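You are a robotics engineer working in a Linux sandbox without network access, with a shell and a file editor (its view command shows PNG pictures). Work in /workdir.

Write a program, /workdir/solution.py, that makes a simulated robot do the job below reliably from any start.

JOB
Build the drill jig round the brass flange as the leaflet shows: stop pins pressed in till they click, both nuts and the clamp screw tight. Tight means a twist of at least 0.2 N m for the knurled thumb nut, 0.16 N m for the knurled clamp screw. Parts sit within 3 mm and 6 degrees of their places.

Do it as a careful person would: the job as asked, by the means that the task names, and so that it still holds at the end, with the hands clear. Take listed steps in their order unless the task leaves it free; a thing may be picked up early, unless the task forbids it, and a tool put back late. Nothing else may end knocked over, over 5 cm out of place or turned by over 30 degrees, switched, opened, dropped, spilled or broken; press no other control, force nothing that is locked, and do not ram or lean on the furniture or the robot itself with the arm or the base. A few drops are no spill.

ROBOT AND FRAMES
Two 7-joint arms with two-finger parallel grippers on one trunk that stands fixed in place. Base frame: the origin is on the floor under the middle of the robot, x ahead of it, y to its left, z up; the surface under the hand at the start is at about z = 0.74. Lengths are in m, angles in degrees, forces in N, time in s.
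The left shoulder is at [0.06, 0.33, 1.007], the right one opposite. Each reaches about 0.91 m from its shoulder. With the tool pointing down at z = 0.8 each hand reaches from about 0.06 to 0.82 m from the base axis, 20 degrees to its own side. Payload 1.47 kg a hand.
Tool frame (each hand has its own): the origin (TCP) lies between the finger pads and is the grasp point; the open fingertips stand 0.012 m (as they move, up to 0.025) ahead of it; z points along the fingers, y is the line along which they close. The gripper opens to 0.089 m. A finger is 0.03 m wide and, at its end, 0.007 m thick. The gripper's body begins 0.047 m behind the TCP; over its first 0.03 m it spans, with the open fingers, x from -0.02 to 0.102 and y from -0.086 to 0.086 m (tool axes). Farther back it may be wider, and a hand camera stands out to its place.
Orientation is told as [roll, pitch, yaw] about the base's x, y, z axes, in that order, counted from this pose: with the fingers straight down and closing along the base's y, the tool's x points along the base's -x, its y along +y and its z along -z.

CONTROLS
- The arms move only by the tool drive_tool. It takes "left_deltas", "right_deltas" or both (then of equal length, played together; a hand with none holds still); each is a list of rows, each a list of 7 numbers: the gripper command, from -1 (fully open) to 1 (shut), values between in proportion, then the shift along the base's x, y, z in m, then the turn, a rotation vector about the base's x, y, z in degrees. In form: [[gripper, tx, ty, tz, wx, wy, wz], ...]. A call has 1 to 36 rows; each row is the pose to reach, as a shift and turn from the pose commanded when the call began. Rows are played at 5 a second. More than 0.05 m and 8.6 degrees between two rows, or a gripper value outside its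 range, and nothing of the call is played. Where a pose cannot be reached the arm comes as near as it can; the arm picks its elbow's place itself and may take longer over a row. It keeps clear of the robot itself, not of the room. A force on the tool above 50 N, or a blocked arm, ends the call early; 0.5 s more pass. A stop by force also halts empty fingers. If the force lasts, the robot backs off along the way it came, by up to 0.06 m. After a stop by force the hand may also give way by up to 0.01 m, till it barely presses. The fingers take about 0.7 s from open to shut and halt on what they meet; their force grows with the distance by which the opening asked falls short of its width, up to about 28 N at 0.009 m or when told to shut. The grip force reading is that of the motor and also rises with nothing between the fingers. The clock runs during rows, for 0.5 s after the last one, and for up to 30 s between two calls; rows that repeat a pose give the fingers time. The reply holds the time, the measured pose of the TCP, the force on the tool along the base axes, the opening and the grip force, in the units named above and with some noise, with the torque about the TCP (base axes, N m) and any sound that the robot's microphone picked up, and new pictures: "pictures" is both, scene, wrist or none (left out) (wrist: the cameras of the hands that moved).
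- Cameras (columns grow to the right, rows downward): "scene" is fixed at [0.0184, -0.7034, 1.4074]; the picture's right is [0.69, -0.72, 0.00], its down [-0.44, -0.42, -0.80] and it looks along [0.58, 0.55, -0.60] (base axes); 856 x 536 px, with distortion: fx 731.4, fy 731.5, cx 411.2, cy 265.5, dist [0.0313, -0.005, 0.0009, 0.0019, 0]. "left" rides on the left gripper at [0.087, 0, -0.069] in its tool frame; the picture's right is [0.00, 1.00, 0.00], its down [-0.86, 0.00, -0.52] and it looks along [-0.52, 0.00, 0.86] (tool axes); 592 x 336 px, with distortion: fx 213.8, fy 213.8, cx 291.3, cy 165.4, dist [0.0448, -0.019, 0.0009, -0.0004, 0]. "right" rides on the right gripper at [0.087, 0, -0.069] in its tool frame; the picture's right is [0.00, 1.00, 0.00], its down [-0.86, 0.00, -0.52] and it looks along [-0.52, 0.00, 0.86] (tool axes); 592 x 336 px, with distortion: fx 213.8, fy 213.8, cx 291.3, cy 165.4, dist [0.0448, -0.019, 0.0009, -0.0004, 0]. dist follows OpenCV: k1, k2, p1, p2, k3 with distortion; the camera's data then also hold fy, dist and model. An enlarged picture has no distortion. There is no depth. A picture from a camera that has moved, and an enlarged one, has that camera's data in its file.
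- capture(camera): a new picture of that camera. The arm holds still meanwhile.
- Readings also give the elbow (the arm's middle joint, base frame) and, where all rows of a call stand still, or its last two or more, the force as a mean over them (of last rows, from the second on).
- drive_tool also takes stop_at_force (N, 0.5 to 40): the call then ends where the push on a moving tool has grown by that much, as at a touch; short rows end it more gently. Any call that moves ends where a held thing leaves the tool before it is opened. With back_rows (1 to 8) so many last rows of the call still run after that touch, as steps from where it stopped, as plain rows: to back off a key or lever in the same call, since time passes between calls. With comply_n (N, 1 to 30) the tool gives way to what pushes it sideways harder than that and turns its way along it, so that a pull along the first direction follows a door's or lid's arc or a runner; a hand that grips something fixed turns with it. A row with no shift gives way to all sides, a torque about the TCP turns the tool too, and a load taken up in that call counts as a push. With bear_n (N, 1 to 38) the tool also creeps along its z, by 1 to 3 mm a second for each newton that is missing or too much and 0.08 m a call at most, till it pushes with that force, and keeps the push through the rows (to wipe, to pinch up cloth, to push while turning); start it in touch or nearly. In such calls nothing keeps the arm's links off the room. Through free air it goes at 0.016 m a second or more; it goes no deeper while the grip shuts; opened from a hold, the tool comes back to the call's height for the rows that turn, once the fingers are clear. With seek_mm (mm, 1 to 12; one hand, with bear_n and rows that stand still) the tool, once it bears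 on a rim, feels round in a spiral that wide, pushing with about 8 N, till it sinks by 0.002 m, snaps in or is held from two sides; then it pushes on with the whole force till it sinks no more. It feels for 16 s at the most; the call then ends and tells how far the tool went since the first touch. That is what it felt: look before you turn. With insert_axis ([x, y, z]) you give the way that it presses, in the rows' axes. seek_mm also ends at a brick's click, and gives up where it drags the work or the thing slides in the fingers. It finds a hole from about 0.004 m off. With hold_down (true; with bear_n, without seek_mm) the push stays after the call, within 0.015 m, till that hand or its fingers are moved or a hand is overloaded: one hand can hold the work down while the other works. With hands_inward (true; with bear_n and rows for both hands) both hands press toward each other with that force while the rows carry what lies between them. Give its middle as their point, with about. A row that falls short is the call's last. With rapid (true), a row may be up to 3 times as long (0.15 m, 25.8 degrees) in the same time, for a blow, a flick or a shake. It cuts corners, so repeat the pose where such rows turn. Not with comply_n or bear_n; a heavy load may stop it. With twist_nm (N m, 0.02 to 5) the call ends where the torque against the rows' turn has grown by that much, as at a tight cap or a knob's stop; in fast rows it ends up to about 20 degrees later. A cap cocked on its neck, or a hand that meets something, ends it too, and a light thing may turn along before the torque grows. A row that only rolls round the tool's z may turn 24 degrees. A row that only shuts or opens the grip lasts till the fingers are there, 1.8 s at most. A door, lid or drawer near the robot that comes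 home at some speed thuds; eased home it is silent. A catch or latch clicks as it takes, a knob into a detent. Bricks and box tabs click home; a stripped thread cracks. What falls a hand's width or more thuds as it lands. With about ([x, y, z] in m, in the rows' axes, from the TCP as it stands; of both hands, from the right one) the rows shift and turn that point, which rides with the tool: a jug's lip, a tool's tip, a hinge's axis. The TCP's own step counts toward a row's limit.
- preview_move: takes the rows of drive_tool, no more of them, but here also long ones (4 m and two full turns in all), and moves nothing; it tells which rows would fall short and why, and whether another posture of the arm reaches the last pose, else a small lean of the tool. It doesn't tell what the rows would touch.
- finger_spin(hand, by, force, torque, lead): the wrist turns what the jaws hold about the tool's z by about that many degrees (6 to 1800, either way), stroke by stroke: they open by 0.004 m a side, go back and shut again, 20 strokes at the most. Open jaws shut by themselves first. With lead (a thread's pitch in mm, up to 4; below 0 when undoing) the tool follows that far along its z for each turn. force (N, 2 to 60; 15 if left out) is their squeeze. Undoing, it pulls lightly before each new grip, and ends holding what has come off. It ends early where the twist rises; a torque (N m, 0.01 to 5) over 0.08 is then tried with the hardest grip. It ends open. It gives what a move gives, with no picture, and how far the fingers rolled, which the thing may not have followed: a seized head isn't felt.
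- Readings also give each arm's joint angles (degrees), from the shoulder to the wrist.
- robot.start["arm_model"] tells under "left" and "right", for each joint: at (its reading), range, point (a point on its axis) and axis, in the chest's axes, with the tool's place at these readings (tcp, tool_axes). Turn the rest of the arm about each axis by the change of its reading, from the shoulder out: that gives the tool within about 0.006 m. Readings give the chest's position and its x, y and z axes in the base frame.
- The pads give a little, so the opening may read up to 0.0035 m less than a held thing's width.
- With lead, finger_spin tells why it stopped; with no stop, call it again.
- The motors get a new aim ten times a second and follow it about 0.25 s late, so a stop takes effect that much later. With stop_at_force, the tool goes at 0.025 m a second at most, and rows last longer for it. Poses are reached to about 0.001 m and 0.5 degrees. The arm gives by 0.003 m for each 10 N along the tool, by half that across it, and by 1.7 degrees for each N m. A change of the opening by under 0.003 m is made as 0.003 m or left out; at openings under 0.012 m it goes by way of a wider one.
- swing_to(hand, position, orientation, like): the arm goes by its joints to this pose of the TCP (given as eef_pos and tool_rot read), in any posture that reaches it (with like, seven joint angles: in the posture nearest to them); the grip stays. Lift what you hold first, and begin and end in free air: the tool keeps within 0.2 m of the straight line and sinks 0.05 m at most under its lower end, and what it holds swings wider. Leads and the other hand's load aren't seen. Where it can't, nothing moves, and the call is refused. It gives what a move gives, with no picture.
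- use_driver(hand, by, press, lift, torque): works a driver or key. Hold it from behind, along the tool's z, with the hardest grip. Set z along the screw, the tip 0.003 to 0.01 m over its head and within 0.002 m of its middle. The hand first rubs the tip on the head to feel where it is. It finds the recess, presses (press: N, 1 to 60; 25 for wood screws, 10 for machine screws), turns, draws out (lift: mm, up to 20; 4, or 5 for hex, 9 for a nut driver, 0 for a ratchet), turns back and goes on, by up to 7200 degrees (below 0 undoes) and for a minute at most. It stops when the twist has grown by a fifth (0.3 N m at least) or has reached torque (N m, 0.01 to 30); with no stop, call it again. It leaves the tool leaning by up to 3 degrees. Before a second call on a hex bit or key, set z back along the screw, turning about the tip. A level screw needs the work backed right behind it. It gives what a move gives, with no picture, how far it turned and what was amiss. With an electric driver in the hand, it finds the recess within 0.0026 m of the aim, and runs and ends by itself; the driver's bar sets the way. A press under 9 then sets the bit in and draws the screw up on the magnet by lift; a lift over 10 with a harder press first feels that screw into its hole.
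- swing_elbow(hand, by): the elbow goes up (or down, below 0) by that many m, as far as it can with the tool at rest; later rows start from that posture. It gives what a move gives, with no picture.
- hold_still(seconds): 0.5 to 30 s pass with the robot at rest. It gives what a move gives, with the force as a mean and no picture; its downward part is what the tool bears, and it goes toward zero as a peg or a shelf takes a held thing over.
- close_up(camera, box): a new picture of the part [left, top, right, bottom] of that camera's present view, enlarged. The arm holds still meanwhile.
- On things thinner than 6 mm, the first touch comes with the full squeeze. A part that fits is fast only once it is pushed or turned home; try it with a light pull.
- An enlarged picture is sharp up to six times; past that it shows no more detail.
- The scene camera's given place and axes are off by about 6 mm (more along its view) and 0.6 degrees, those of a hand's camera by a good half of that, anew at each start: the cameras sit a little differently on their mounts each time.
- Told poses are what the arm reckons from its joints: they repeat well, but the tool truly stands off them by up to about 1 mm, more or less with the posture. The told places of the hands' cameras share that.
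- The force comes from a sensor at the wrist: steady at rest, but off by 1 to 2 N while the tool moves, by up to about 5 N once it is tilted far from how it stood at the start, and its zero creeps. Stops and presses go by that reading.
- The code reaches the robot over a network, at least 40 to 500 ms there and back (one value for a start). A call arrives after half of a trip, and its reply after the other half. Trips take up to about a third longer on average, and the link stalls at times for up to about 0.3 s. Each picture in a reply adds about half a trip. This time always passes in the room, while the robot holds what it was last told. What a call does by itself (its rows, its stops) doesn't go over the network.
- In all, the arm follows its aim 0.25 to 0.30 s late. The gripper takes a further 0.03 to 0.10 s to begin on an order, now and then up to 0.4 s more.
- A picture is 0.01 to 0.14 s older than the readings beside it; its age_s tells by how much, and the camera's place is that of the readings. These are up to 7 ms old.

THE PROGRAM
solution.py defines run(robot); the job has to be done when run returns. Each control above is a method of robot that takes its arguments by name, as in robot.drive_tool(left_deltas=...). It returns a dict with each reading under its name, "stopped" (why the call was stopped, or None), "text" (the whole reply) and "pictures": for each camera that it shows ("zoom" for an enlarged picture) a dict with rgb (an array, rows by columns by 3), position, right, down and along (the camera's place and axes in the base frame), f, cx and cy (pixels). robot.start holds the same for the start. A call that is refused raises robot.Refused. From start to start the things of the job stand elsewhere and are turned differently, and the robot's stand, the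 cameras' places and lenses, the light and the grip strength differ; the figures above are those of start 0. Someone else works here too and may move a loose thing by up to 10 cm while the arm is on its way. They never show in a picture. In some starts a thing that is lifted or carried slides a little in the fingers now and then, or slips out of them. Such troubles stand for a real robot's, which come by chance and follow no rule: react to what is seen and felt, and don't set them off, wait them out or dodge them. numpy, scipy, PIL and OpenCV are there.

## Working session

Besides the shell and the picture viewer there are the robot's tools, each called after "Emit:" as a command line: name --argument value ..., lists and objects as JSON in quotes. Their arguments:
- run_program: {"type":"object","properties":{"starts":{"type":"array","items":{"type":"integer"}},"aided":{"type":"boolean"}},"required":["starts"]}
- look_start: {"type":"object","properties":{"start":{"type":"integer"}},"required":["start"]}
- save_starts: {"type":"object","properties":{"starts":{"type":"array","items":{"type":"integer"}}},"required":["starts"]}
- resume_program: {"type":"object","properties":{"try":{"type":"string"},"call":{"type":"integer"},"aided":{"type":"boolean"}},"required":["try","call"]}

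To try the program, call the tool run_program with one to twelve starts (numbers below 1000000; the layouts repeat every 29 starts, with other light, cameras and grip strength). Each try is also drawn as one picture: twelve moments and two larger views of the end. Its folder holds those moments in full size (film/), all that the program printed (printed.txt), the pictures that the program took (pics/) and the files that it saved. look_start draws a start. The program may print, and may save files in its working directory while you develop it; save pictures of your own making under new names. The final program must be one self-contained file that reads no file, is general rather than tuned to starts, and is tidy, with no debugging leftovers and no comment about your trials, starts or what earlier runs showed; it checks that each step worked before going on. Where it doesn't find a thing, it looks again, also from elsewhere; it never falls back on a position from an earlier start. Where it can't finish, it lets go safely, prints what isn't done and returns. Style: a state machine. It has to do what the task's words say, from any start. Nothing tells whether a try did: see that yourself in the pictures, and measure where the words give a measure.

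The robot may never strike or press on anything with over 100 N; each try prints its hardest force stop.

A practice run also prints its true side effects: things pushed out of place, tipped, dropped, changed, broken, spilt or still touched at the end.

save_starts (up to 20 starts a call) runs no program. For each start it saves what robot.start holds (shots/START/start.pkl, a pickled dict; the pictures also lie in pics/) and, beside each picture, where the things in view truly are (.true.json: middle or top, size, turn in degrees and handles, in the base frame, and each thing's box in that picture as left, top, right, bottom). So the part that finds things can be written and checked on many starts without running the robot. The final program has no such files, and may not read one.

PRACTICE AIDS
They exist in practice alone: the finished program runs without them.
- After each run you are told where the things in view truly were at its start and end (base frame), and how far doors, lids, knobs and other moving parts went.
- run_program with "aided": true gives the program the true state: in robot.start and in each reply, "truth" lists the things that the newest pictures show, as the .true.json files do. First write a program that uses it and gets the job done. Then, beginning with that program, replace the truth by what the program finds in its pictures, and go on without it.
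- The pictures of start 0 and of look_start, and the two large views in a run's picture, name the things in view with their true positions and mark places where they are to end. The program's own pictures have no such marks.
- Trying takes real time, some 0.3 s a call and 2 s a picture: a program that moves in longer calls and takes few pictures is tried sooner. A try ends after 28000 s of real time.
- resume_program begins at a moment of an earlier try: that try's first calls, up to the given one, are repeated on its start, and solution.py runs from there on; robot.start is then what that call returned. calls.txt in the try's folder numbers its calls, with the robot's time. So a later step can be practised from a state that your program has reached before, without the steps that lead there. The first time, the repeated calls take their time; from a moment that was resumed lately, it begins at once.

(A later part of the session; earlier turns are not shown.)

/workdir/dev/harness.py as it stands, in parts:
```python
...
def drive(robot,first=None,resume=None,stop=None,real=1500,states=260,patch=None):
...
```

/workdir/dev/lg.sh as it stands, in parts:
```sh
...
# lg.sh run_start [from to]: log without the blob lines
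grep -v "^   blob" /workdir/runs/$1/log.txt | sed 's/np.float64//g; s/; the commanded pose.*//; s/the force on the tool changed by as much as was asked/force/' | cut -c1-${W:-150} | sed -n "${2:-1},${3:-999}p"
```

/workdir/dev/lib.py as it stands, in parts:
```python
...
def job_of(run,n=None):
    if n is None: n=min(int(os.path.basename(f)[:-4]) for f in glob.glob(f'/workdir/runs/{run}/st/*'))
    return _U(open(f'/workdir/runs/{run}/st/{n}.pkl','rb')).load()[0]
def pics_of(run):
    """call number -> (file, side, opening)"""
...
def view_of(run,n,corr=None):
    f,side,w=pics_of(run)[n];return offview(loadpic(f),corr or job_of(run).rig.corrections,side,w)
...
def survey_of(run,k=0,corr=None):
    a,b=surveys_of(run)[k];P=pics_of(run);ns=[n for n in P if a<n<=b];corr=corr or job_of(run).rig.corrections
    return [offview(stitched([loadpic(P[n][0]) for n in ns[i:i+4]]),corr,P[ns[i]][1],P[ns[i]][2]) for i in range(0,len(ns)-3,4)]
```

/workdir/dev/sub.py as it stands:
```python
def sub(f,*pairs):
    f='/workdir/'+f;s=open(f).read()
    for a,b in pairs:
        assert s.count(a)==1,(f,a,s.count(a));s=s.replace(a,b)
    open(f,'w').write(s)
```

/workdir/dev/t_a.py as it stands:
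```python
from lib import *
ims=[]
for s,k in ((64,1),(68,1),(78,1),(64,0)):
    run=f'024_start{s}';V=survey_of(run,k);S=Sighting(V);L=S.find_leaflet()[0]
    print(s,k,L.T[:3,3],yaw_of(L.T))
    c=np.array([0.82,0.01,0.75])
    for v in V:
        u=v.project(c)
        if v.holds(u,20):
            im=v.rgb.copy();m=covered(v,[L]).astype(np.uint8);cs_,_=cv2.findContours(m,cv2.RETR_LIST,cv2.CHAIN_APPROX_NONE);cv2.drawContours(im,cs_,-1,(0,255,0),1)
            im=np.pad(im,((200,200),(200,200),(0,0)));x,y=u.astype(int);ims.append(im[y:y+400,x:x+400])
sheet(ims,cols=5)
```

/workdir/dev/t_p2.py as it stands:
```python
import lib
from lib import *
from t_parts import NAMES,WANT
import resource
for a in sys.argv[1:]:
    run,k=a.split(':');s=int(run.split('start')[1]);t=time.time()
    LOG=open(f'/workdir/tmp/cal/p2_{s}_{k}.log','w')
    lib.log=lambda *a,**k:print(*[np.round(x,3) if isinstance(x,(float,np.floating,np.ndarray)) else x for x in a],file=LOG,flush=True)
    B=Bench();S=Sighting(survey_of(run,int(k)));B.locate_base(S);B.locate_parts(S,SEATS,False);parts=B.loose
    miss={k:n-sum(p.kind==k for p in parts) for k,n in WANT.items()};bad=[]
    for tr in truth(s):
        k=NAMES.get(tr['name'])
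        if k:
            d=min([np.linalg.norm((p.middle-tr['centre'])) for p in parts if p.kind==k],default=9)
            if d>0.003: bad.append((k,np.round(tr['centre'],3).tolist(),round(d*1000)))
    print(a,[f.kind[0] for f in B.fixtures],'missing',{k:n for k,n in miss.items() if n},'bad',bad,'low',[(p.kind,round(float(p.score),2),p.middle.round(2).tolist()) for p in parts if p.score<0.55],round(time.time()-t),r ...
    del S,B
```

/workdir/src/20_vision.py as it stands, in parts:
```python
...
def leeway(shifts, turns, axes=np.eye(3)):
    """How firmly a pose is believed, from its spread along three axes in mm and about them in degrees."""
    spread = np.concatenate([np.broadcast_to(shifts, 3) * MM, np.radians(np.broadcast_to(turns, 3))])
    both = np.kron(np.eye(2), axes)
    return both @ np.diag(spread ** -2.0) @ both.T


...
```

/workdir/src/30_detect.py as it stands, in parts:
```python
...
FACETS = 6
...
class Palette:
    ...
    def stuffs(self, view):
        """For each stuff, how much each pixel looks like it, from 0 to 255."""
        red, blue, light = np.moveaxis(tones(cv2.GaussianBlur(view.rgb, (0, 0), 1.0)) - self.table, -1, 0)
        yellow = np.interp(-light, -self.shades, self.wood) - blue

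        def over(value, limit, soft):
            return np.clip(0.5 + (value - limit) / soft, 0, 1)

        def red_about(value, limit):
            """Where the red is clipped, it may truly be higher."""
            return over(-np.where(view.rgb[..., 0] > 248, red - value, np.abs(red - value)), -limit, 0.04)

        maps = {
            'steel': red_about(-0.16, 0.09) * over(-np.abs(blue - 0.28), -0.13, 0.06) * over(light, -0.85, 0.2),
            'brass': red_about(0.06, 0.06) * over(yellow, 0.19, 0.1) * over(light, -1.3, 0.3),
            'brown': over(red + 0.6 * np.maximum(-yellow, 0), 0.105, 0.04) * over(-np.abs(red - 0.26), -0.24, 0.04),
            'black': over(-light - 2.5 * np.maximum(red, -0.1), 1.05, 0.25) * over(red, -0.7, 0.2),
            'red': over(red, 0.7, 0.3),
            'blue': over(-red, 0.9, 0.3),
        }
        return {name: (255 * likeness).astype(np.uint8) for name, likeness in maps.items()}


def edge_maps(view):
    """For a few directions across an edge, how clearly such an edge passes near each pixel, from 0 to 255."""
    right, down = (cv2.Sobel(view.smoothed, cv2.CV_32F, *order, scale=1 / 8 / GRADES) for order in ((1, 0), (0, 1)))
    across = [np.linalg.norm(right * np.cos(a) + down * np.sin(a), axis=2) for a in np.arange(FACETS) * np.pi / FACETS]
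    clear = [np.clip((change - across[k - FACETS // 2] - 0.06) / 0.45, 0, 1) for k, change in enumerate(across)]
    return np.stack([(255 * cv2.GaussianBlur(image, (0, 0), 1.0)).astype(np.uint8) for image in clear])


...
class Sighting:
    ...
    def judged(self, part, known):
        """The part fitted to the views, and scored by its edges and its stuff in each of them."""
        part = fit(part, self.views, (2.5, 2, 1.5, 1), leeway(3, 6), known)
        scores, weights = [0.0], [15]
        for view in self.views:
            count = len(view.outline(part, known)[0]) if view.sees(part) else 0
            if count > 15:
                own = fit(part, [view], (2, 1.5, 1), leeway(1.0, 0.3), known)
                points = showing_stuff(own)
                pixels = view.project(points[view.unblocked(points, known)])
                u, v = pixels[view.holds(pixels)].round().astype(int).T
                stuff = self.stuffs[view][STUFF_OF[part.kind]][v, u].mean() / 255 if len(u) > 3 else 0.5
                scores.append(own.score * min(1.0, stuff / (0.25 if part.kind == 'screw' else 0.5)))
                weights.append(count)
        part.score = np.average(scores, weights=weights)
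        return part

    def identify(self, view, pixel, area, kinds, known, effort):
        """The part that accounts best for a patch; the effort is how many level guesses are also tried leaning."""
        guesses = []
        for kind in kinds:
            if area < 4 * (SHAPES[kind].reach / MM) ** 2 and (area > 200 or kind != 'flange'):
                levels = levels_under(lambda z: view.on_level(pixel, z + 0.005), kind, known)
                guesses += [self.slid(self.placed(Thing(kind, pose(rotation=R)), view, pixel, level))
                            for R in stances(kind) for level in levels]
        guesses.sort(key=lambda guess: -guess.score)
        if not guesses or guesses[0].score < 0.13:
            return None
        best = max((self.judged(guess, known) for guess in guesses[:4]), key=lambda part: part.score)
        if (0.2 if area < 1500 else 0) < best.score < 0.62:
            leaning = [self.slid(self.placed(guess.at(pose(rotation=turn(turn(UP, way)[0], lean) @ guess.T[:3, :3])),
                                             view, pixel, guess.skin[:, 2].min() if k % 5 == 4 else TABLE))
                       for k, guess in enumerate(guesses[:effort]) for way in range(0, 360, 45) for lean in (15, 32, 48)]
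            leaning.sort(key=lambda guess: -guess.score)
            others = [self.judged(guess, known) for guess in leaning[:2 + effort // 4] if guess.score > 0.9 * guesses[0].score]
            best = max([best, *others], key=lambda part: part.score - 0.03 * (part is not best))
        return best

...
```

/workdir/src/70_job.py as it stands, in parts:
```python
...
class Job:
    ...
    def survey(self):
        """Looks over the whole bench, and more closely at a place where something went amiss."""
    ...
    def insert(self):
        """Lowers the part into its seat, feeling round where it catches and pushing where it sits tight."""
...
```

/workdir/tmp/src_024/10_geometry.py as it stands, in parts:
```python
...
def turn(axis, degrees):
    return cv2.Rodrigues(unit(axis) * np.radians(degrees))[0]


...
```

View /workdir/tmp/a.png

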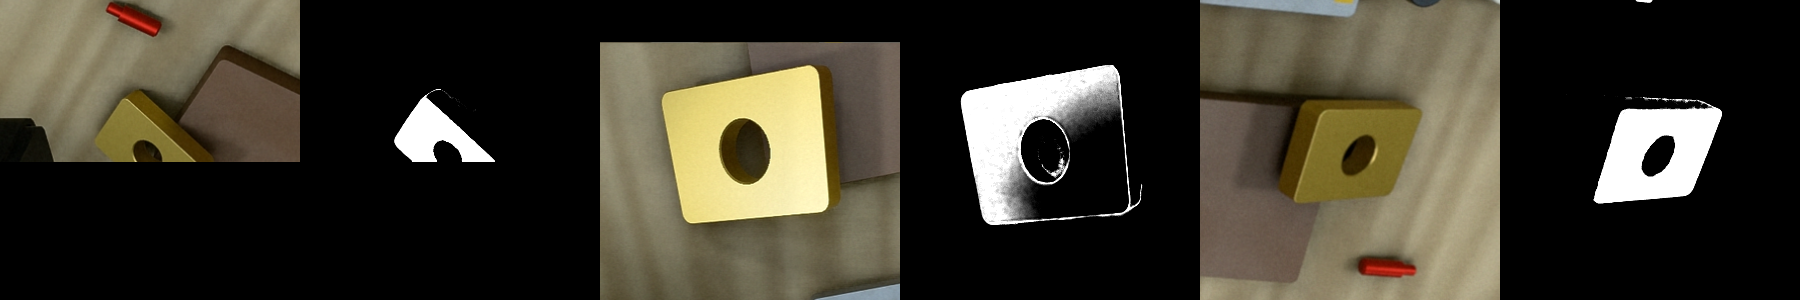

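```bash
cd /workdir/dev && python - <<'E'
from sub import sub
sub('src/30_detect.py',
("""    across = [np.linalg.norm(right * np.cos(a) + down * np.sin(a), axis=2) for a in np.arange(FACETS) * np.pi / FACETS]
    clear = [np.clip((change - across[k - FACETS // 2] - 0.06) / 0.45, 0, 1) for k, change in enumerate(across)]
""","""    xx, xy, yy = (np.einsum('ijk,ijk->ij', a, b) for a, b in ((right, right), (right, down), (down, down)))
    ways = [turn(UP, k * 180 / FACETS)[:2, 0].tolist() for k in range(FACETS)]
    across = [np.sqrt(np.abs(xx * x * x + 2 * xy * x * y + yy * y * y)) for x, y in ways]
    clear = (np.clip((change - across[k - FACETS // 2] - 0.06) / 0.45, 0, 1) for k, change in enumerate(across))
"""),
("""        yellow = np.interp(-light, -self.shades, self.wood) - blue
""","""        yellow = np.interp(-light, -self.shades, self.wood).astype(np.float32) - blue
"""),
("""        part = fit(part, self.views, (2.5, 2, 1.5, 1), leeway(3, 6), known)
""","""        if part.kind == 'flange':
            part = fit(part, self.views, (7, 5, 4, 3), leeway(6, 10), known)
        part = fit(part, self.views, (2.5, 2, 1.5, 1), leeway(3, 6), known)
"""),
("""if guess.score > 0.9 * guesses[0].score]""","""if guess.score > 0.8 * guesses[0].score]"""))
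E
python t_a.py; (python t_p2.py 024_start{82,68}:0 024_start64:1 > ../tmp/p2a.txt 2>&1 &  python t_p2.py 024_start{84,78,77}:0 > ../tmp/p2b.txt 2>&1; wait); cat ../tmp/p2[ab].txt
```

```text
import 91 ['48244', '45832']
views 183 ['139532', '48316']
sight 216 ['172468', '49148']
edges 274 ['231872', '49724']
024_start82:0 ['l', 'r', 'h', 'l', 'l', 'r'] missing {} bad [('bar', [0.635, -0.107, 0.759], 3)] low [('bar', 0.48, [0.63, -0.11, 0.76])] 80 276
024_start68:0 ['r', 'h', 'l', 'l', 'l', 'r'] missing {} bad [] low [('flange', 0.54, [0.63, -0.01, 0.77])] 55 281
024_start64:1 ['l', 'r', 'h', 'l', 'l', 'r'] missing {} bad [] low [('flange', 0.47, [0.48, -0.01, 0.77])] 71 283
024_start84:0 ['l', 'h', 'r', 'l', 'l', 'r'] missing {} bad [] low [('plate', 0.42, [0.74, -0.18, 0.76])] 68 279
024_start78:0 ['l', 'r', 'h', 'l', 'l', 'r'] missing {} bad [] low [('plate', 0.5, [0.7, -0.19, 0.76]), ('pin', 0.55, [0.64, -0.17, 0.75])] 62 282
024_start77:0 ['l', 'r', 'h', 'l', 'l', 'r'] missing {} bad [] low [('bush', 0.54, [0.63, -0.52, 0.75])] 73 283
```

```bash
cd /workdir/dev
(python t_seq.py 1 4 10 13 15 > ../tmp/sa.txt 2>&1 & python t_seq.py 20 24 25 2 6 > ../tmp/sb.txt 2>&1; wait); cat ../tmp/s[ab].txt
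```

```text
1 pin:rR6 g2 21
4 pil:rR4 g2 25
10 pin:rL6 g2 23
13 pad:rL4 d0 | scr:rR4 g2j-154 18
15  16
20 bar:g4 | pin:rL7 g2 | scr:rR4 g2j-148 27
24  19
25 pad:rL4 d0 19
2 pin:rR4 g2 13
6 bar:rR5 d0 17
```

```bash
cd /workdir && cat > solution.py <<'E'
import sys
sys.path.insert(0,'/workdir/dev')
from harness import *
def run(robot):
    drive(robot,real=8400,states=420)
E
cp -r src tmp/src_025; (while true; do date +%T; free -m | sed -n 2p; sleep 120; done > tmp/mem.txt 2>&1 &) ; echo ok
```

```text
ok
```

Emit:
run_program --starts '[88,91,97,100,102,107,111,112,89,93,99,113]'

```text
start 88: the program ran to its end; ended at 1613 s after 785 calls; force stops 0; side effects: none; picture: runs/025_start88/film.png
truly, at the start (base frame, m): jig base middle [0.41, -0.28, 0.78], turned -25.0 degrees; rest bar middle [0.637, 0.032, 0.748], turned -173.0 degrees; spacer pillar middle [0.563, -0.249, 0.76], turned 70.0 degrees; thick washer middle [0.501, -0.453, 0.774], turned -90.0 degrees; rest bar middle [0.609, -0.166, 0.748], turned -41.0 degrees; spacer pillar middle [0.606, -0.093, 0.778], turned -116.0 degrees; thick washer middle [0.501, -0.513, 0.774], turned -90.0 degrees; centre spigot middle [0.511, -0.163, 0.755], turned -129.0 degrees; brass flange middle [0.482, -0.065, 0.766], turned 61.0 degrees; clamp pad middle [0.692, 0.012, 0.747], turned 133.0 degrees; drill bush middle [0.592, -0.308, 0.754], turned 176.0 degrees; drill bush middle [0.73, -0.391, 0.754], turned 156.0 degrees; drill bush middle [0.339, -0.437, 0.754], turned -52.0 degrees; drill bush middle [0.568, -0.57, 0.754], turned 68.0 degrees; bush plate middle [0.72, -0.278, 0.761], turned -96.0 degrees; stop pin middle [0.632, -0.349, 0.746], turned -160.0 degrees
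truly, at the end (base frame, m): jig base middle [0.409, -0.28, 0.78], turned -25.0 degrees; rest bar middle [0.417, -0.262, 0.762], turned -25.0 degrees; spacer pillar middle [0.469, -0.308, 0.778], turned 46.0 degrees; thick washer middle [0.469, -0.308, 0.81], turned -72.0 degrees; rest bar middle [0.401, -0.297, 0.762], turned -25.0 degrees; spacer pillar middle [0.35, -0.252, 0.778], turned -156.0 degrees; thick washer middle [0.35, -0.252, 0.81], turned -52.0 degrees; centre spigot middle [0.409, -0.28, 0.763], turned -139.0 degrees; brass flange middle [0.41, -0.28, 0.778], turned -25.0 degrees; clamp pad middle [0.41, -0.28, 0.788], turned 93.0 degrees; drill bush middle [0.439, -0.28, 0.804], turned 165.0 degrees; drill bush middle [0.38, -0.281, 0.804], turned 120.0 degrees; drill bush middle [0.427, -0.303, 0.804], turned 12.0 degrees; drill bush middle [0.391, -0.257, 0.804], turned 164.0 degrees; bush plate middle [0.409, -0.28, 0.803], turned 155.0 degrees; stop pin middle [0.442, -0.257, 0.768], turned 95.0 degrees

start 91: the program ran to its end; ended at 1651 s after 781 calls; force stops 0; side effects: none; picture: runs/025_start91/film.png
truly, at the start (base frame, m): jig base middle [0.466, -0.203, 0.78], turned -14.0 degrees; rest bar middle [0.638, 0.106, 0.745], turned -166.0 degrees; spacer pillar middle [0.742, -0.062, 0.76], turned -29.0 degrees; thick washer middle [0.551, -0.353, 0.774], turned -90.0 degrees; rest bar middle [0.61, -0.253, 0.748], turned -32.0 degrees; spacer pillar middle [0.787, -0.07, 0.75], turned -179.0 degrees; thick washer middle [0.551, -0.413, 0.774], turned -90.0 degrees; centre spigot middle [0.447, -0.089, 0.755], turned 99.0 degrees; brass flange middle [0.527, 0.08, 0.766], turned 83.0 degrees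; clamp pad middle [0.74, 0.106, 0.747], turned -107.0 degrees; drill bush middle [0.662, -0.177, 0.754], turned 161.0 degrees; drill bush middle [0.676, -0.467, 0.754], turned 24.0 degrees; drill bush middle [0.607, -0.134, 0.754], turned -179.0 degrees; drill bush middle [0.596, -0.202, 0.754], turned 134.0 degrees; bush plate middle [0.769, -0.184, 0.761], turned -88.0 degrees; stop pin middle [0.544, -0.079, 0.746], turned 174.0 degrees
truly, at the end (base frame, m): jig base middle [0.466, -0.203, 0.78], turned -14.0 degrees; rest bar middle [0.461, -0.222, 0.762], turned -14.0 degrees; spacer pillar middle [0.53, -0.219, 0.778], turned -73.0 degrees; thick washer middle [0.53, -0.219, 0.81], turned -74.0 degrees; rest bar middle [0.47, -0.183, 0.762], turned 166.0 degrees; spacer pillar middle [0.402, -0.187, 0.778], turned 60.0 degrees; thick washer middle [0.402, -0.187, 0.81], turned -46.0 degrees; centre spigot middle [0.466, -0.203, 0.763], turned 84.0 degrees; brass flange middle [0.466, -0.203, 0.778], turned 166.0 degrees; clamp pad middle [0.466, -0.203, 0.788], turned -136.0 degrees; drill bush middle [0.437, -0.209, 0.804], turned 147.0 degrees; drill bush middle [0.494, -0.196, 0.804], turned -155.0 degrees; drill bush middle [0.488, -0.221, 0.804], turned -178.0 degrees; drill bush middle [0.443, -0.184, 0.804], turned -150.0 degrees; bush plate middle [0.465, -0.202, 0.803], turned -14.0 degrees; stop pin middle [0.493, -0.174, 0.767], turned 106.0 degrees

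start 97: the program ran to its end; ended at 1328 s after 687 calls; force stops 0; side effects: none; picture: runs/025_start97/film.png
truly, at the start (base frame, m): jig base middle [0.545, -0.183, 0.78], turned -90.0 degrees; rest bar middle [0.457, -0.103, 0.748], turned -64.0 degrees; spacer pillar middle [0.45, 0.083, 0.76], turned 98.0 degrees; thick washer middle [0.505, -0.351, 0.774], turned -87.0 degrees; rest bar middle [0.773, -0.168, 0.748], turned -88.0 degrees; spacer pillar middle [0.743, 0.136, 0.76], turned 176.0 degrees; thick washer middle [0.509, -0.411, 0.774], turned -87.0 degrees; centre spigot middle [0.42, 0.022, 0.755], turned -117.0 degrees; brass flange middle [0.627, -0.011, 0.766], turned 121.0 degrees; clamp pad middle [0.58, 0.127, 0.747], turned 91.0 degrees; drill bush middle [0.414, -0.114, 0.754], turned -73.0 degrees; drill bush middle [0.624, -0.187, 0.754], turned 180.0 degrees; drill bush middle [0.425, -0.296, 0.754], turned 43.0 degrees; drill bush middle [0.458, -0.177, 0.754], turned -118.0 degrees; bush plate middle [0.706, -0.169, 0.761], turned -93.0 degrees; stop pin middle [0.819, 0.083, 0.746], turned -157.0 degrees
truly, at the end (base frame, m): jig base middle [0.544, -0.183, 0.78], turned -90.0 degrees; rest bar middle [0.564, -0.184, 0.762], turned -90.0 degrees; spacer pillar middle [0.544, -0.249, 0.778], turned 52.0 degrees; thick washer middle [0.544, -0.249, 0.81], turned -68.0 degrees; rest bar middle [0.525, -0.183, 0.762], turned -90.0 degrees; spacer pillar middle [0.545, -0.117, 0.778], turned 131.0 degrees; thick washer middle [0.544, -0.117, 0.81], turned -68.0 degrees; centre spigot middle [0.544, -0.183, 0.763], turned -145.0 degrees; brass flange middle [0.545, -0.183, 0.778], turned -90.0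 degrees; clamp pad middle [0.545, -0.183, 0.788], turned 31.0 degrees; drill bush middle [0.558, -0.157, 0.804], turned -104.0 degrees; drill bush middle [0.532, -0.157, 0.804], turned -150.0 degrees; drill bush middle [0.531, -0.209, 0.804], turned 118.0 degrees; drill bush middle [0.557, -0.209, 0.804], turned -119.0 degrees; bush plate middle [0.545, -0.183, 0.803], turned -90.0 degrees; stop pin middle [0.579, -0.163, 0.767], turned 104.0 degrees

start 100: the program ran to its end; ended at 870 s after 790 calls; force stops 0; side effects: none; picture: runs/025_start100/film.png
truly, at the start (base frame, m): jig base middle [0.635, -0.142, 0.78], turned -173.0 degrees; rest bar middle [0.648, 0.118, 0.748], turned 141.0 degrees; spacer pillar middle [0.692, -0.007, 0.778], turned -13.0 degrees; thick washer middle [0.609, -0.334, 0.774], turned -86.0 degrees; rest bar middle [0.741, 0.127, 0.748], turned 130.0 degrees; spacer pillar middle [0.701, -0.065, 0.759], turned -32.0 degrees; thick washer middle [0.613, -0.394, 0.774], turned -86.0 degrees; centre spigot middle [0.523, -0.263, 0.755], turned -153.0 degrees; brass flange middle [0.583, -0.014, 0.766], turned 79.0 degrees; clamp pad middle [0.839, 0.114, 0.747], turned 121.0 degrees; drill bush middle [0.719, -0.455, 0.754], turned -87.0 degrees; drill bush middle [0.422, -0.29, 0.754], turned 46.0 degrees; drill bush middle [0.72, -0.253, 0.754], turned -18.0 degrees; drill bush middle [0.423, -0.226, 0.754], turned -123.0 degrees; bush plate middle [0.777, -0.14, 0.761], turned -87.0 degrees; stop pin middle [0.501, 0.043, 0.746], turned -119.0 degrees
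truly, at the end (base frame, m): jig base middle [0.635, -0.142, 0.78], turned -173.0 degrees; rest bar middle [0.638, -0.161, 0.762], turned -173.0 degrees; spacer pillar middle [0.692, -0.007, 0.778], turned -13.0 degrees; thick washer middle [0.609, -0.334, 0.774], turned -86.0 degrees; rest bar middle [0.632, -0.122, 0.762], turned 7.0 degrees; spacer pillar middle [0.702, -0.065, 0.759], turned -34.0 degrees; thick washer middle [0.613, -0.394, 0.774], turned -86.0 degrees; centre spigot middle [0.635, -0.142, 0.763], turned -146.0 degrees; brass flange middle [0.635, -0.141, 0.778], turned -173.0 degrees; clamp pad middle [0.894, 0.129, 0.747], turned 122.0 degrees; drill bush middle [0.719, -0.455, 0.754], turned -87.0 degrees; drill bush middle [0.422, -0.29, 0.754], turned 46.0 degrees; drill bush middle [0.72, -0.253, 0.754], turned -18.0 degrees; drill bush middle [0.423, -0.226, 0.754], turned -123.0 degrees; bush plate middle [0.777, -0.14, 0.761], turned -87.0 degrees; stop pin middle [0.659, -0.174, 0.767], turned -151.0 degrees

start 102: the program ran to its end; ended at 1542 s after 864 calls; force stops 0; side effects: none; picture: runs/025_start102/film.png
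truly, at the start (base frame, m): jig base middle [0.595, -0.183, 0.78], turned -90.0 degrees; rest bar middle [0.729, 0.106, 0.748], turned -78.0 degrees; spacer pillar middle [0.645, -0.007, 0.778], turned -111.0 degrees; thick washer middle [0.551, -0.353, 0.774], turned -90.0 degrees; rest bar middle [0.674, 0.108, 0.748], turned -21.0 degrees; spacer pillar middle [0.496, 0.014, 0.75], turned -93.0 degrees; thick washer middle [0.551, -0.413, 0.774], turned -90.0 degrees; centre spigot middle [0.422, -0.029, 0.755], turned 39.0 degrees; brass flange middle [0.554, 0.082, 0.76], turned -2.0 degrees; clamp pad middle [0.471, 0.068, 0.747], turned -99.0 degrees; drill bush middle [0.389, -0.337, 0.754], turned 32.0 degrees; drill bush middle [0.753, -0.467, 0.754], turned -49.0 degrees; drill bush middle [0.507, -0.192, 0.754], turned 0.0 degrees; drill bush middle [0.653, -0.461, 0.754], turned 142.0 degrees; bush plate middle [0.768, -0.183, 0.761], turned -84.0 degrees; stop pin middle [0.691, -0.093, 0.746], turned -97.0 degrees
truly, at the end (base frame, m): jig base middle [0.594, -0.183, 0.78], turned -90.0 degrees; rest bar middle [0.575, -0.182, 0.762], turned 90.0 degrees; spacer pillar middle [0.594, -0.248, 0.778], turned -141.0 degrees; thick washer middle [0.595, -0.248, 0.81], turned -90.0 degrees; rest bar middle [0.614, -0.182, 0.762], turned 90.0 degrees; spacer pillar middle [0.595, -0.117, 0.778], turned 126.0 degrees; thick washer middle [0.594, -0.116, 0.81], turned -29.0 degrees; centre spigot middle [0.594, -0.182, 0.763], turned 9.0 degrees; brass flange middle [0.595, -0.182, 0.778], turned -90.0 degrees; clamp pad middle [0.595, -0.183, 0.788], turned -129.0 degrees; drill bush middle [0.607, -0.209, 0.804], turned 77.0 degrees; drill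 bush middle [0.608, -0.157, 0.804], turned 89.0 degrees; drill bush middle [0.581, -0.209, 0.804], turned 0.0 degrees; drill bush middle [0.581, -0.157, 0.804], turned -132.0 degrees; bush plate middle [0.594, -0.183, 0.803], turned 90.0 degrees; stop pin middle [0.629, -0.203, 0.767], turned 105.0 degrees

start 107: the program ran to its end; ended at 1469 s after 804 calls; force stops 0; side effects: none; picture: runs/025_start107/film.png
truly, at the start (base frame, m): jig base middle [0.545, -0.183, 0.78], turned -90.0 degrees; rest bar middle [0.686, 0.129, 0.748], turned 132.0 degrees; spacer pillar middle [0.651, 0.1, 0.75], turned -1.0 degrees; thick washer middle [0.508, -0.358, 0.774], turned -92.0 degrees; rest bar middle [0.588, 0.095, 0.745], turned -156.0 degrees; spacer pillar middle [0.756, 0.11, 0.76], turned -27.0 degrees; thick washer middle [0.507, -0.418, 0.774], turned -92.0 degrees; centre spigot middle [0.674, -0.071, 0.755], turned -59.0 degrees; brass flange middle [0.478, 0.101, 0.76], turned 136.0 degrees; clamp pad middle [0.615, -0.013, 0.76], turned -90.0 degrees; drill bush middle [0.443, -0.257, 0.754], turned -3.0 degrees; drill bush middle [0.707, -0.296, 0.754], turned 135.0 degrees; drill bush middle [0.431, -0.176, 0.754], turned -171.0 degrees; drill bush middle [0.639, -0.233, 0.754], turned -56.0 degrees; bush plate middle [0.699, -0.184, 0.761], turned -90.0 degrees; stop pin middle [0.836, 0.072, 0.746], turned 98.0 degrees
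truly, at the end (base frame, m): jig base middle [0.544, -0.183, 0.78], turned -90.0 degrees; rest bar middle [0.564, -0.183, 0.762], turned 90.0 degrees; spacer pillar middle [0.544, -0.249, 0.778], turned -27.0 degrees; thick washer middle [0.544, -0.249, 0.81], turned -92.0 degrees; rest bar middle [0.525, -0.183, 0.762], turned 90.0 degrees; spacer pillar middle [0.545, -0.117, 0.778], turned -73.0 degrees; thick washer middle [0.545, -0.117, 0.81], turned -68.0 degrees; centre spigot middle [0.544, -0.183, 0.763], turned -36.0 degrees; brass flange middle [0.544, -0.183, 0.778], turned -90.0 degrees; clamp pad middle [0.544, -0.183, 0.788], turned -105.0 degrees; drill bush middle [0.557, -0.157, 0.804], turned -3.0 degrees; drill bush middle [0.531, -0.157, 0.804], turned -180.0 degrees; drill bush middle [0.557, -0.209, 0.804], turned 175.0 degrees; drill bush middle [0.531, -0.209, 0.804], turned -116.0 degrees; bush plate middle [0.544, -0.183, 0.803], turned -90.0 degrees; stop pin middle [0.579, -0.163, 0.767], turned 105.0 degrees

start 111: the program ran to its end; ended at 1470 s after 825 calls; force stops 0; side effects: none; picture: runs/025_start111/film.png
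truly, at the start (base frame, m): jig base middle [0.545, -0.233, 0.78], turned -90.0 degrees; rest bar middle [0.635, -0.107, 0.759], turned -57.0 degrees; spacer pillar middle [0.659, -0.031, 0.778], turned 40.0 degrees; thick washer middle [0.415, -0.396, 0.774], turned -91.0 degrees; rest bar middle [0.76, -0.122, 0.748], turned -84.0 degrees; spacer pillar middle [0.601, 0.049, 0.76], turned -173.0 degrees; thick washer middle [0.414, -0.456, 0.774], turned -91.0 degrees; centre spigot middle [0.656, 0.081, 0.755], turned 13.0 degrees; brass flange middle [0.478, -0.075, 0.764], turned -3.0 degrees; clamp pad middle [0.413, -0.177, 0.747], turned -32.0 degrees; drill bush middle [0.633, -0.258, 0.754], turned 52.0 degrees; drill bush middle [0.465, -0.168, 0.754], turned -91.0 degrees; drill bush middle [0.627, -0.212, 0.754], turned -89.0 degrees; drill bush middle [0.736, -0.391, 0.754], turned -134.0 degrees; bush plate middle [0.691, -0.252, 0.761], turned -90.0 degrees; stop pin middle [0.419, 0.013, 0.746], turned -180.0 degrees
truly, at the end (base frame, m): jig base middle [0.544, -0.233, 0.78], turned -90.0 degrees; rest bar middle [0.564, -0.233, 0.762], turned -90.0 degrees; spacer pillar middle [0.545, -0.299, 0.778], turned 10.0 degrees; thick washer middle [0.544, -0.299, 0.81], turned -76.0 degrees; rest bar middle [0.525, -0.233, 0.762], turned -90.0 degrees; spacer pillar middle [0.545, -0.167, 0.778], turned 157.0 degrees; thick washer middle [0.545, -0.167, 0.81], turned -62.0 degrees; centre spigot middle [0.544, -0.233, 0.763], turned -67.0 degrees; brass flange middle [0.544, -0.233, 0.778], turned -90.0 degrees; clamp pad middle [0.544, -0.232, 0.788], turned -48.0 degrees; drill bush middle [0.557, -0.259, 0.804], turned 49.0 degrees;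 drill bush middle [0.531, -0.259, 0.804], turned -152.0 degrees; drill bush middle [0.53, -0.207, 0.804], turned -97.0 degrees; drill bush middle [0.557, -0.207, 0.804], turned -134.0 degrees; bush plate middle [0.544, -0.233, 0.803], turned -90.0 degrees; stop pin middle [0.579, -0.253, 0.767], turned 105.0 degrees

start 112: the program ran to its end; ended at 1434 s after 674 calls; force stops 0; side effects: none; picture: runs/025_start112/film.png
truly, at the start (base frame, m): jig base middle [0.595, -0.233, 0.78], turned -90.0 degrees; rest bar middle [0.498, -0.091, 0.748], turned -48.0 degrees; spacer pillar middle [0.762, -0.126, 0.75], turned 2.0 degrees; thick washer middle [0.551, -0.403, 0.774], turned -90.0 degrees; rest bar middle [0.47, -0.152, 0.748], turned 25.0 degrees; spacer pillar middle [0.775, -0.347, 0.76], turned -178.0 degrees; thick washer middle [0.551, -0.463, 0.774], turned -90.0 degrees; centre spigot middle [0.683, -0.149, 0.755], turned -140.0 degrees; brass flange middle [0.491, 0.04, 0.748], turned -90.0 degrees; clamp pad middle [0.859, 0.015, 0.747], turned 97.0 degrees; drill bush middle [0.685, -0.294, 0.754], turned 54.0 degrees; drill bush middle [0.807, -0.523, 0.754], turned -95.0 degrees; drill bush middle [0.496, -0.263, 0.754], turned -50.0 degrees; drill bush middle [0.684, -0.231, 0.754], turned -55.0 degrees; bush plate middle [0.745, -0.233, 0.761], turned -90.0 degrees; stop pin middle [0.632, 0.074, 0.746], turned -95.0 degrees
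truly, at the end (base frame, m): jig base middle [0.594, -0.233, 0.78], turned -90.0 degrees; rest bar middle [0.574, -0.233, 0.762], turned 90.0 degrees; spacer pillar middle [0.595, -0.167, 0.778], turned 112.0 degrees; thick washer middle [0.595, -0.167, 0.81], turned -77.0 degrees; rest bar middle [0.614, -0.233, 0.762], turned 90.0 degrees; spacer pillar middle [0.595, -0.299, 0.778], turned -178.0 degrees; thick washer middle [0.594, -0.298, 0.81], turned -78.0 degrees; centre spigot middle [0.595, -0.233, 0.763], turned -142.0 degrees; brass flange middle [0.595, -0.233, 0.778], turned 90.0 degrees; clamp pad middle [0.595, -0.233, 0.788], turned 67.0 degrees; drill bush middle [0.582, -0.206, 0.804], turned 97.0 degrees; drill bush middle [0.608, -0.259, 0.804], turned -124.0 degrees; drill bush middle [0.581, -0.259, 0.804], turned -110.0 degrees; drill bush middle [0.608, -0.206, 0.804], turned -70.0 degrees; bush plate middle [0.594, -0.232, 0.803], turned -90.0 degrees; stop pin middle [0.629, -0.253, 0.767], turned 133.0 degrees

start 89: the program ran to its end; ended at 1345 s after 736 calls; force stops 0; side effects: none; picture: runs/025_start89/film.png
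truly, at the start (base frame, m): jig base middle [0.545, -0.283, 0.78], turned -90.0 degrees; rest bar middle [0.561, -0.14, 0.766], turned -91.0 degrees; spacer pillar middle [0.614, -0.009, 0.76], turned 95.0 degrees; thick washer middle [0.502, -0.451, 0.774], turned -89.0 degrees; rest bar middle [0.621, -0.271, 0.748], turned 68.0 degrees; spacer pillar middle [0.652, -0.112, 0.778], turned 116.0 degrees; thick washer middle [0.504, -0.511, 0.774], turned -89.0 degrees; centre spigot middle [0.565, 0.011, 0.752], turned 1.0 degrees; brass flange middle [0.427, -0.352, 0.748], turned 82.0 degrees; clamp pad middle [0.677, 0.027, 0.747], turned -107.0 degrees; drill bush middle [0.462, -0.252, 0.754], turned 72.0 degrees; drill bush middle [0.718, -0.568, 0.754], turned 85.0 degrees; drill bush middle [0.658, -0.566, 0.754], turned 105.0 degrees; drill bush middle [0.595, -0.564, 0.754], turned 136.0 degrees; bush plate middle [0.688, -0.264, 0.761], turned -88.0 degrees; stop pin middle [0.747, -0.241, 0.746], turned -172.0 degrees
truly, at the end (base frame, m): jig base middle [0.544, -0.283, 0.78], turned -90.0 degrees; rest bar middle [0.564, -0.283, 0.762], turned -90.0 degrees; spacer pillar middle [0.545, -0.349, 0.778], turned 65.0 degrees; thick washer middle [0.544, -0.348, 0.81], turned -61.0 degrees; rest bar middle [0.525, -0.283, 0.762], turned 90.0 degrees; spacer pillar middle [0.545, -0.216, 0.778], turned 101.0 degrees; centre spigot middle [0.544, -0.283, 0.763], turned 172.0 degrees; brass flange middle [0.544, -0.283, 0.778], turned -90.0 degrees; clamp pad middle [0.544, -0.283, 0.788], turned -32.0 degrees; drill bush middle [0.532, -0.256, 0.804], turned 102.0 degrees; drill bush middle [0.558, -0.308, 0.804], turned 85.0 degrees; drill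 bush middle [0.558, -0.256, 0.804], turned 165.0 degrees; drill bush middle [0.532, -0.308, 0.804], turned -179.0 degrees; bush plate middle [0.544, -0.282, 0.803], turned -90.0 degrees; stop pin middle [0.579, -0.303, 0.767], turned 90.0 degrees; stop pin middle [0.579, -0.263, 0.767], turned 90.0 degrees

start 93: the program ran to its end; ended at 1550 s after 906 calls; force stops 1, the hardest at 50 N; side effects: none; picture: runs/025_start93/film.png
truly, at the start (base frame, m): jig base middle [0.551, -0.21, 0.78], turned 176.0 degrees; rest bar middle [0.648, -0.056, 0.748], turned 162.0 degrees; spacer pillar middle [0.535, 0.127, 0.76], turned 86.0 degrees; thick washer middle [0.493, -0.372, 0.774], turned -90.0 degrees; rest bar middle [0.46, -0.087, 0.748], turned 101.0 degrees; spacer pillar middle [0.744, 0.067, 0.778], turned -73.0 degrees; thick washer middle [0.493, -0.432, 0.774], turned -90.0 degrees; centre spigot middle [0.592, -0.084, 0.755], turned 19.0 degrees; brass flange middle [0.476, -0.011, 0.766], turned 170.0 degrees; clamp pad middle [0.516, -0.102, 0.747], turned -90.0 degrees; drill bush middle [0.303, -0.4, 0.754], turned 115.0 degrees; drill bush middle [0.762, -0.151, 0.754], turned 31.0 degrees; drill bush middle [0.734, -0.305, 0.754], turned 116.0 degrees; drill bush middle [0.403, -0.234, 0.754], turned -93.0 degrees; bush plate middle [0.702, -0.182, 0.761], turned -89.0 degrees; stop pin middle [0.402, -0.158, 0.746], turned -63.0 degrees
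truly, at the end (base frame, m): jig base middle [0.55, -0.21, 0.78], turned 175.0 degrees; rest bar middle [0.552, -0.191, 0.762], turned -5.0 degrees; spacer pillar middle [0.485, -0.205, 0.778], turned 52.0 degrees; thick washer middle [0.616, -0.216, 0.81], turned -50.0 degrees; rest bar middle [0.549, -0.229, 0.762], turned -4.0 degrees; spacer pillar middle [0.617, -0.215, 0.778], turned -109.0 degrees; thick washer middle [0.485, -0.205, 0.81], turned -65.0 degrees; centre spigot middle [0.551, -0.21, 0.763], turned -1.0 degrees; brass flange middle [0.551, -0.21, 0.778], turned 175.0 degrees; clamp pad middle [0.551, -0.21, 0.788], turned -110.0 degrees; drill bush middle [0.576, -0.225, 0.804], turned -144.0 degrees; drill bush middle [0.524, -0.221, 0.804], turned 56.0 degrees; drill bush middle [0.526, -0.195, 0.804], turned 125.0 degrees; drill bush middle [0.578, -0.199, 0.804], turned -97.0 degrees; bush plate middle [0.551, -0.21, 0.803], turned 175.0 degrees; stop pin middle [0.528, -0.243, 0.767], turned 99.0 degrees

start 99: the program ran to its end; ended at 1957 s after 1235 calls; force stops 0; side effects: none; picture: runs/025_start99/film.png
truly, at the start (base frame, m): jig base middle [0.595, -0.233, 0.78], turned -90.0 degrees; rest bar middle [0.493, 0.035, 0.748], turned 136.0 degrees; spacer pillar middle [0.84, 0.065, 0.76], turned -165.0 degrees; thick washer middle [0.551, -0.403, 0.774], turned -90.0 degrees; rest bar middle [0.545, -0.033, 0.766], turned -48.0 degrees; spacer pillar middle [0.664, 0.078, 0.76], turned 119.0 degrees; thick washer middle [0.551, -0.463, 0.774], turned -90.0 degrees; centre spigot middle [0.675, -0.345, 0.755], turned -175.0 degrees; brass flange middle [0.484, -0.121, 0.748], turned 176.0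 degrees; clamp pad middle [0.544, 0.04, 0.752], turned -77.0 degrees; drill bush middle [0.479, -0.226, 0.754], turned -77.0 degrees; drill bush middle [0.687, -0.239, 0.754], turned -18.0 degrees; drill bush middle [0.478, -0.288, 0.754], turned -148.0 degrees; drill bush middle [0.603, -0.52, 0.754], turned 59.0 degrees; bush plate middle [0.745, -0.233, 0.761], turned -90.0 degrees; stop pin middle [0.802, -0.282, 0.746], turned -105.0 degrees
truly, at the end (base frame, m): jig base middle [0.595, -0.233, 0.78], turned -90.0 degrees; rest bar middle [0.575, -0.232, 0.762], turned -90.0 degrees; spacer pillar middle [0.595, -0.167, 0.778], turned 150.0 degrees; thick washer middle [0.595, -0.167, 0.81], turned -62.0 degrees; rest bar middle [0.614, -0.233, 0.762], turned 90.0 degrees; spacer pillar middle [0.595, -0.299, 0.778], turned 75.0 degrees; thick washer middle [0.594, -0.299, 0.81], turned -77.0 degrees; centre spigot middle [0.594, -0.232, 0.763], turned -84.0 degrees; brass flange middle [0.595, -0.232, 0.778], turned -90.0 degrees; clamp pad middle [0.594, -0.232, 0.788], turned -109.0 degrees; drill bush middle [0.582, -0.206, 0.804], turned -47.0 degrees; drill bush middle [0.581, -0.258, 0.804], turned -78.0 degrees; drill bush middle [0.608, -0.206, 0.804], turned -148.0 degrees; drill bush middle [0.608, -0.258, 0.804], turned 164.0 degrees; bush plate middle [0.595, -0.232, 0.803], turned -90.0 degrees; stop pin middle [0.629, -0.253, 0.767], turned 105.0 degrees

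start 113: the program ran to its end; ended at 1896 s after 854 calls; force stops 0; side effects: none; picture: runs/025_start113/film.png
truly, at the start (base frame, m): jig base middle [0.537, -0.205, 0.78], turned -83.0 degrees; rest bar middle [0.565, 0.121, 0.748], turned 110.0 degrees; spacer pillar middle [0.617, 0.114, 0.76], turned 65.0 degrees; thick washer middle [0.551, -0.353, 0.774], turned -90.0 degrees; rest bar middle [0.641, -0.109, 0.748], turned -104.0 degrees; spacer pillar middle [0.661, 0.022, 0.778], turned -63.0 degrees; thick washer middle [0.551, -0.413, 0.774], turned -90.0 degrees; centre spigot middle [0.416, -0.135, 0.755], turned -167.0 degrees; brass flange middle [0.497, 0.022, 0.76], turned 40.0 degrees; clamp pad middle [0.714, 0.077, 0.747], turned -115.0 degrees; drill bush middle [0.654, -0.174, 0.754], turned 101.0 degrees; drill bush middle [0.626, -0.264, 0.754], turned -152.0 degrees; drill bush middle [0.378, -0.227, 0.754], turned -60.0 degrees; drill bush middle [0.772, -0.452, 0.755], turned 64.0 degrees; bush plate middle [0.745, -0.183, 0.761], turned -90.0 degrees; stop pin middle [0.719, 0.131, 0.746], turned 35.0 degrees
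truly, at the end (base frame, m): jig base middle [0.536, -0.204, 0.78], turned -84.0 degrees; rest bar middle [0.516, -0.207, 0.762], turned 96.0 degrees; spacer pillar middle [0.529, -0.138, 0.778], turned 26.0 degrees; thick washer middle [0.543, -0.269, 0.81], turned -101.0 degrees; rest bar middle [0.555, -0.202, 0.762], turned -84.0 degrees; spacer pillar middle [0.544, -0.27, 0.778], turned -87.0 degrees; thick washer middle [0.529, -0.139, 0.81], turned -70.0 degrees; centre spigot middle [0.536, -0.204, 0.763], turned -179.0 degrees; brass flange middle [0.536, -0.205, 0.778], turned -84.0 degrees; clamp pad middle [0.536, -0.204, 0.788], turned -139.0 degrees; drill bush middle [0.521, -0.18, 0.804], turned 121.0 degrees; drill bush middle [0.526, -0.232, 0.804], turned -112.0 degrees; drill bush middle [0.547, -0.177, 0.804], turned -68.0 degrees; drill bush middle [0.552, -0.228, 0.804], turned 39.0 degrees; bush plate middle [0.536, -0.204, 0.803], turned -84.0 degrees; stop pin middle [0.568, -0.18, 0.767], turned 111.0 degrees
```

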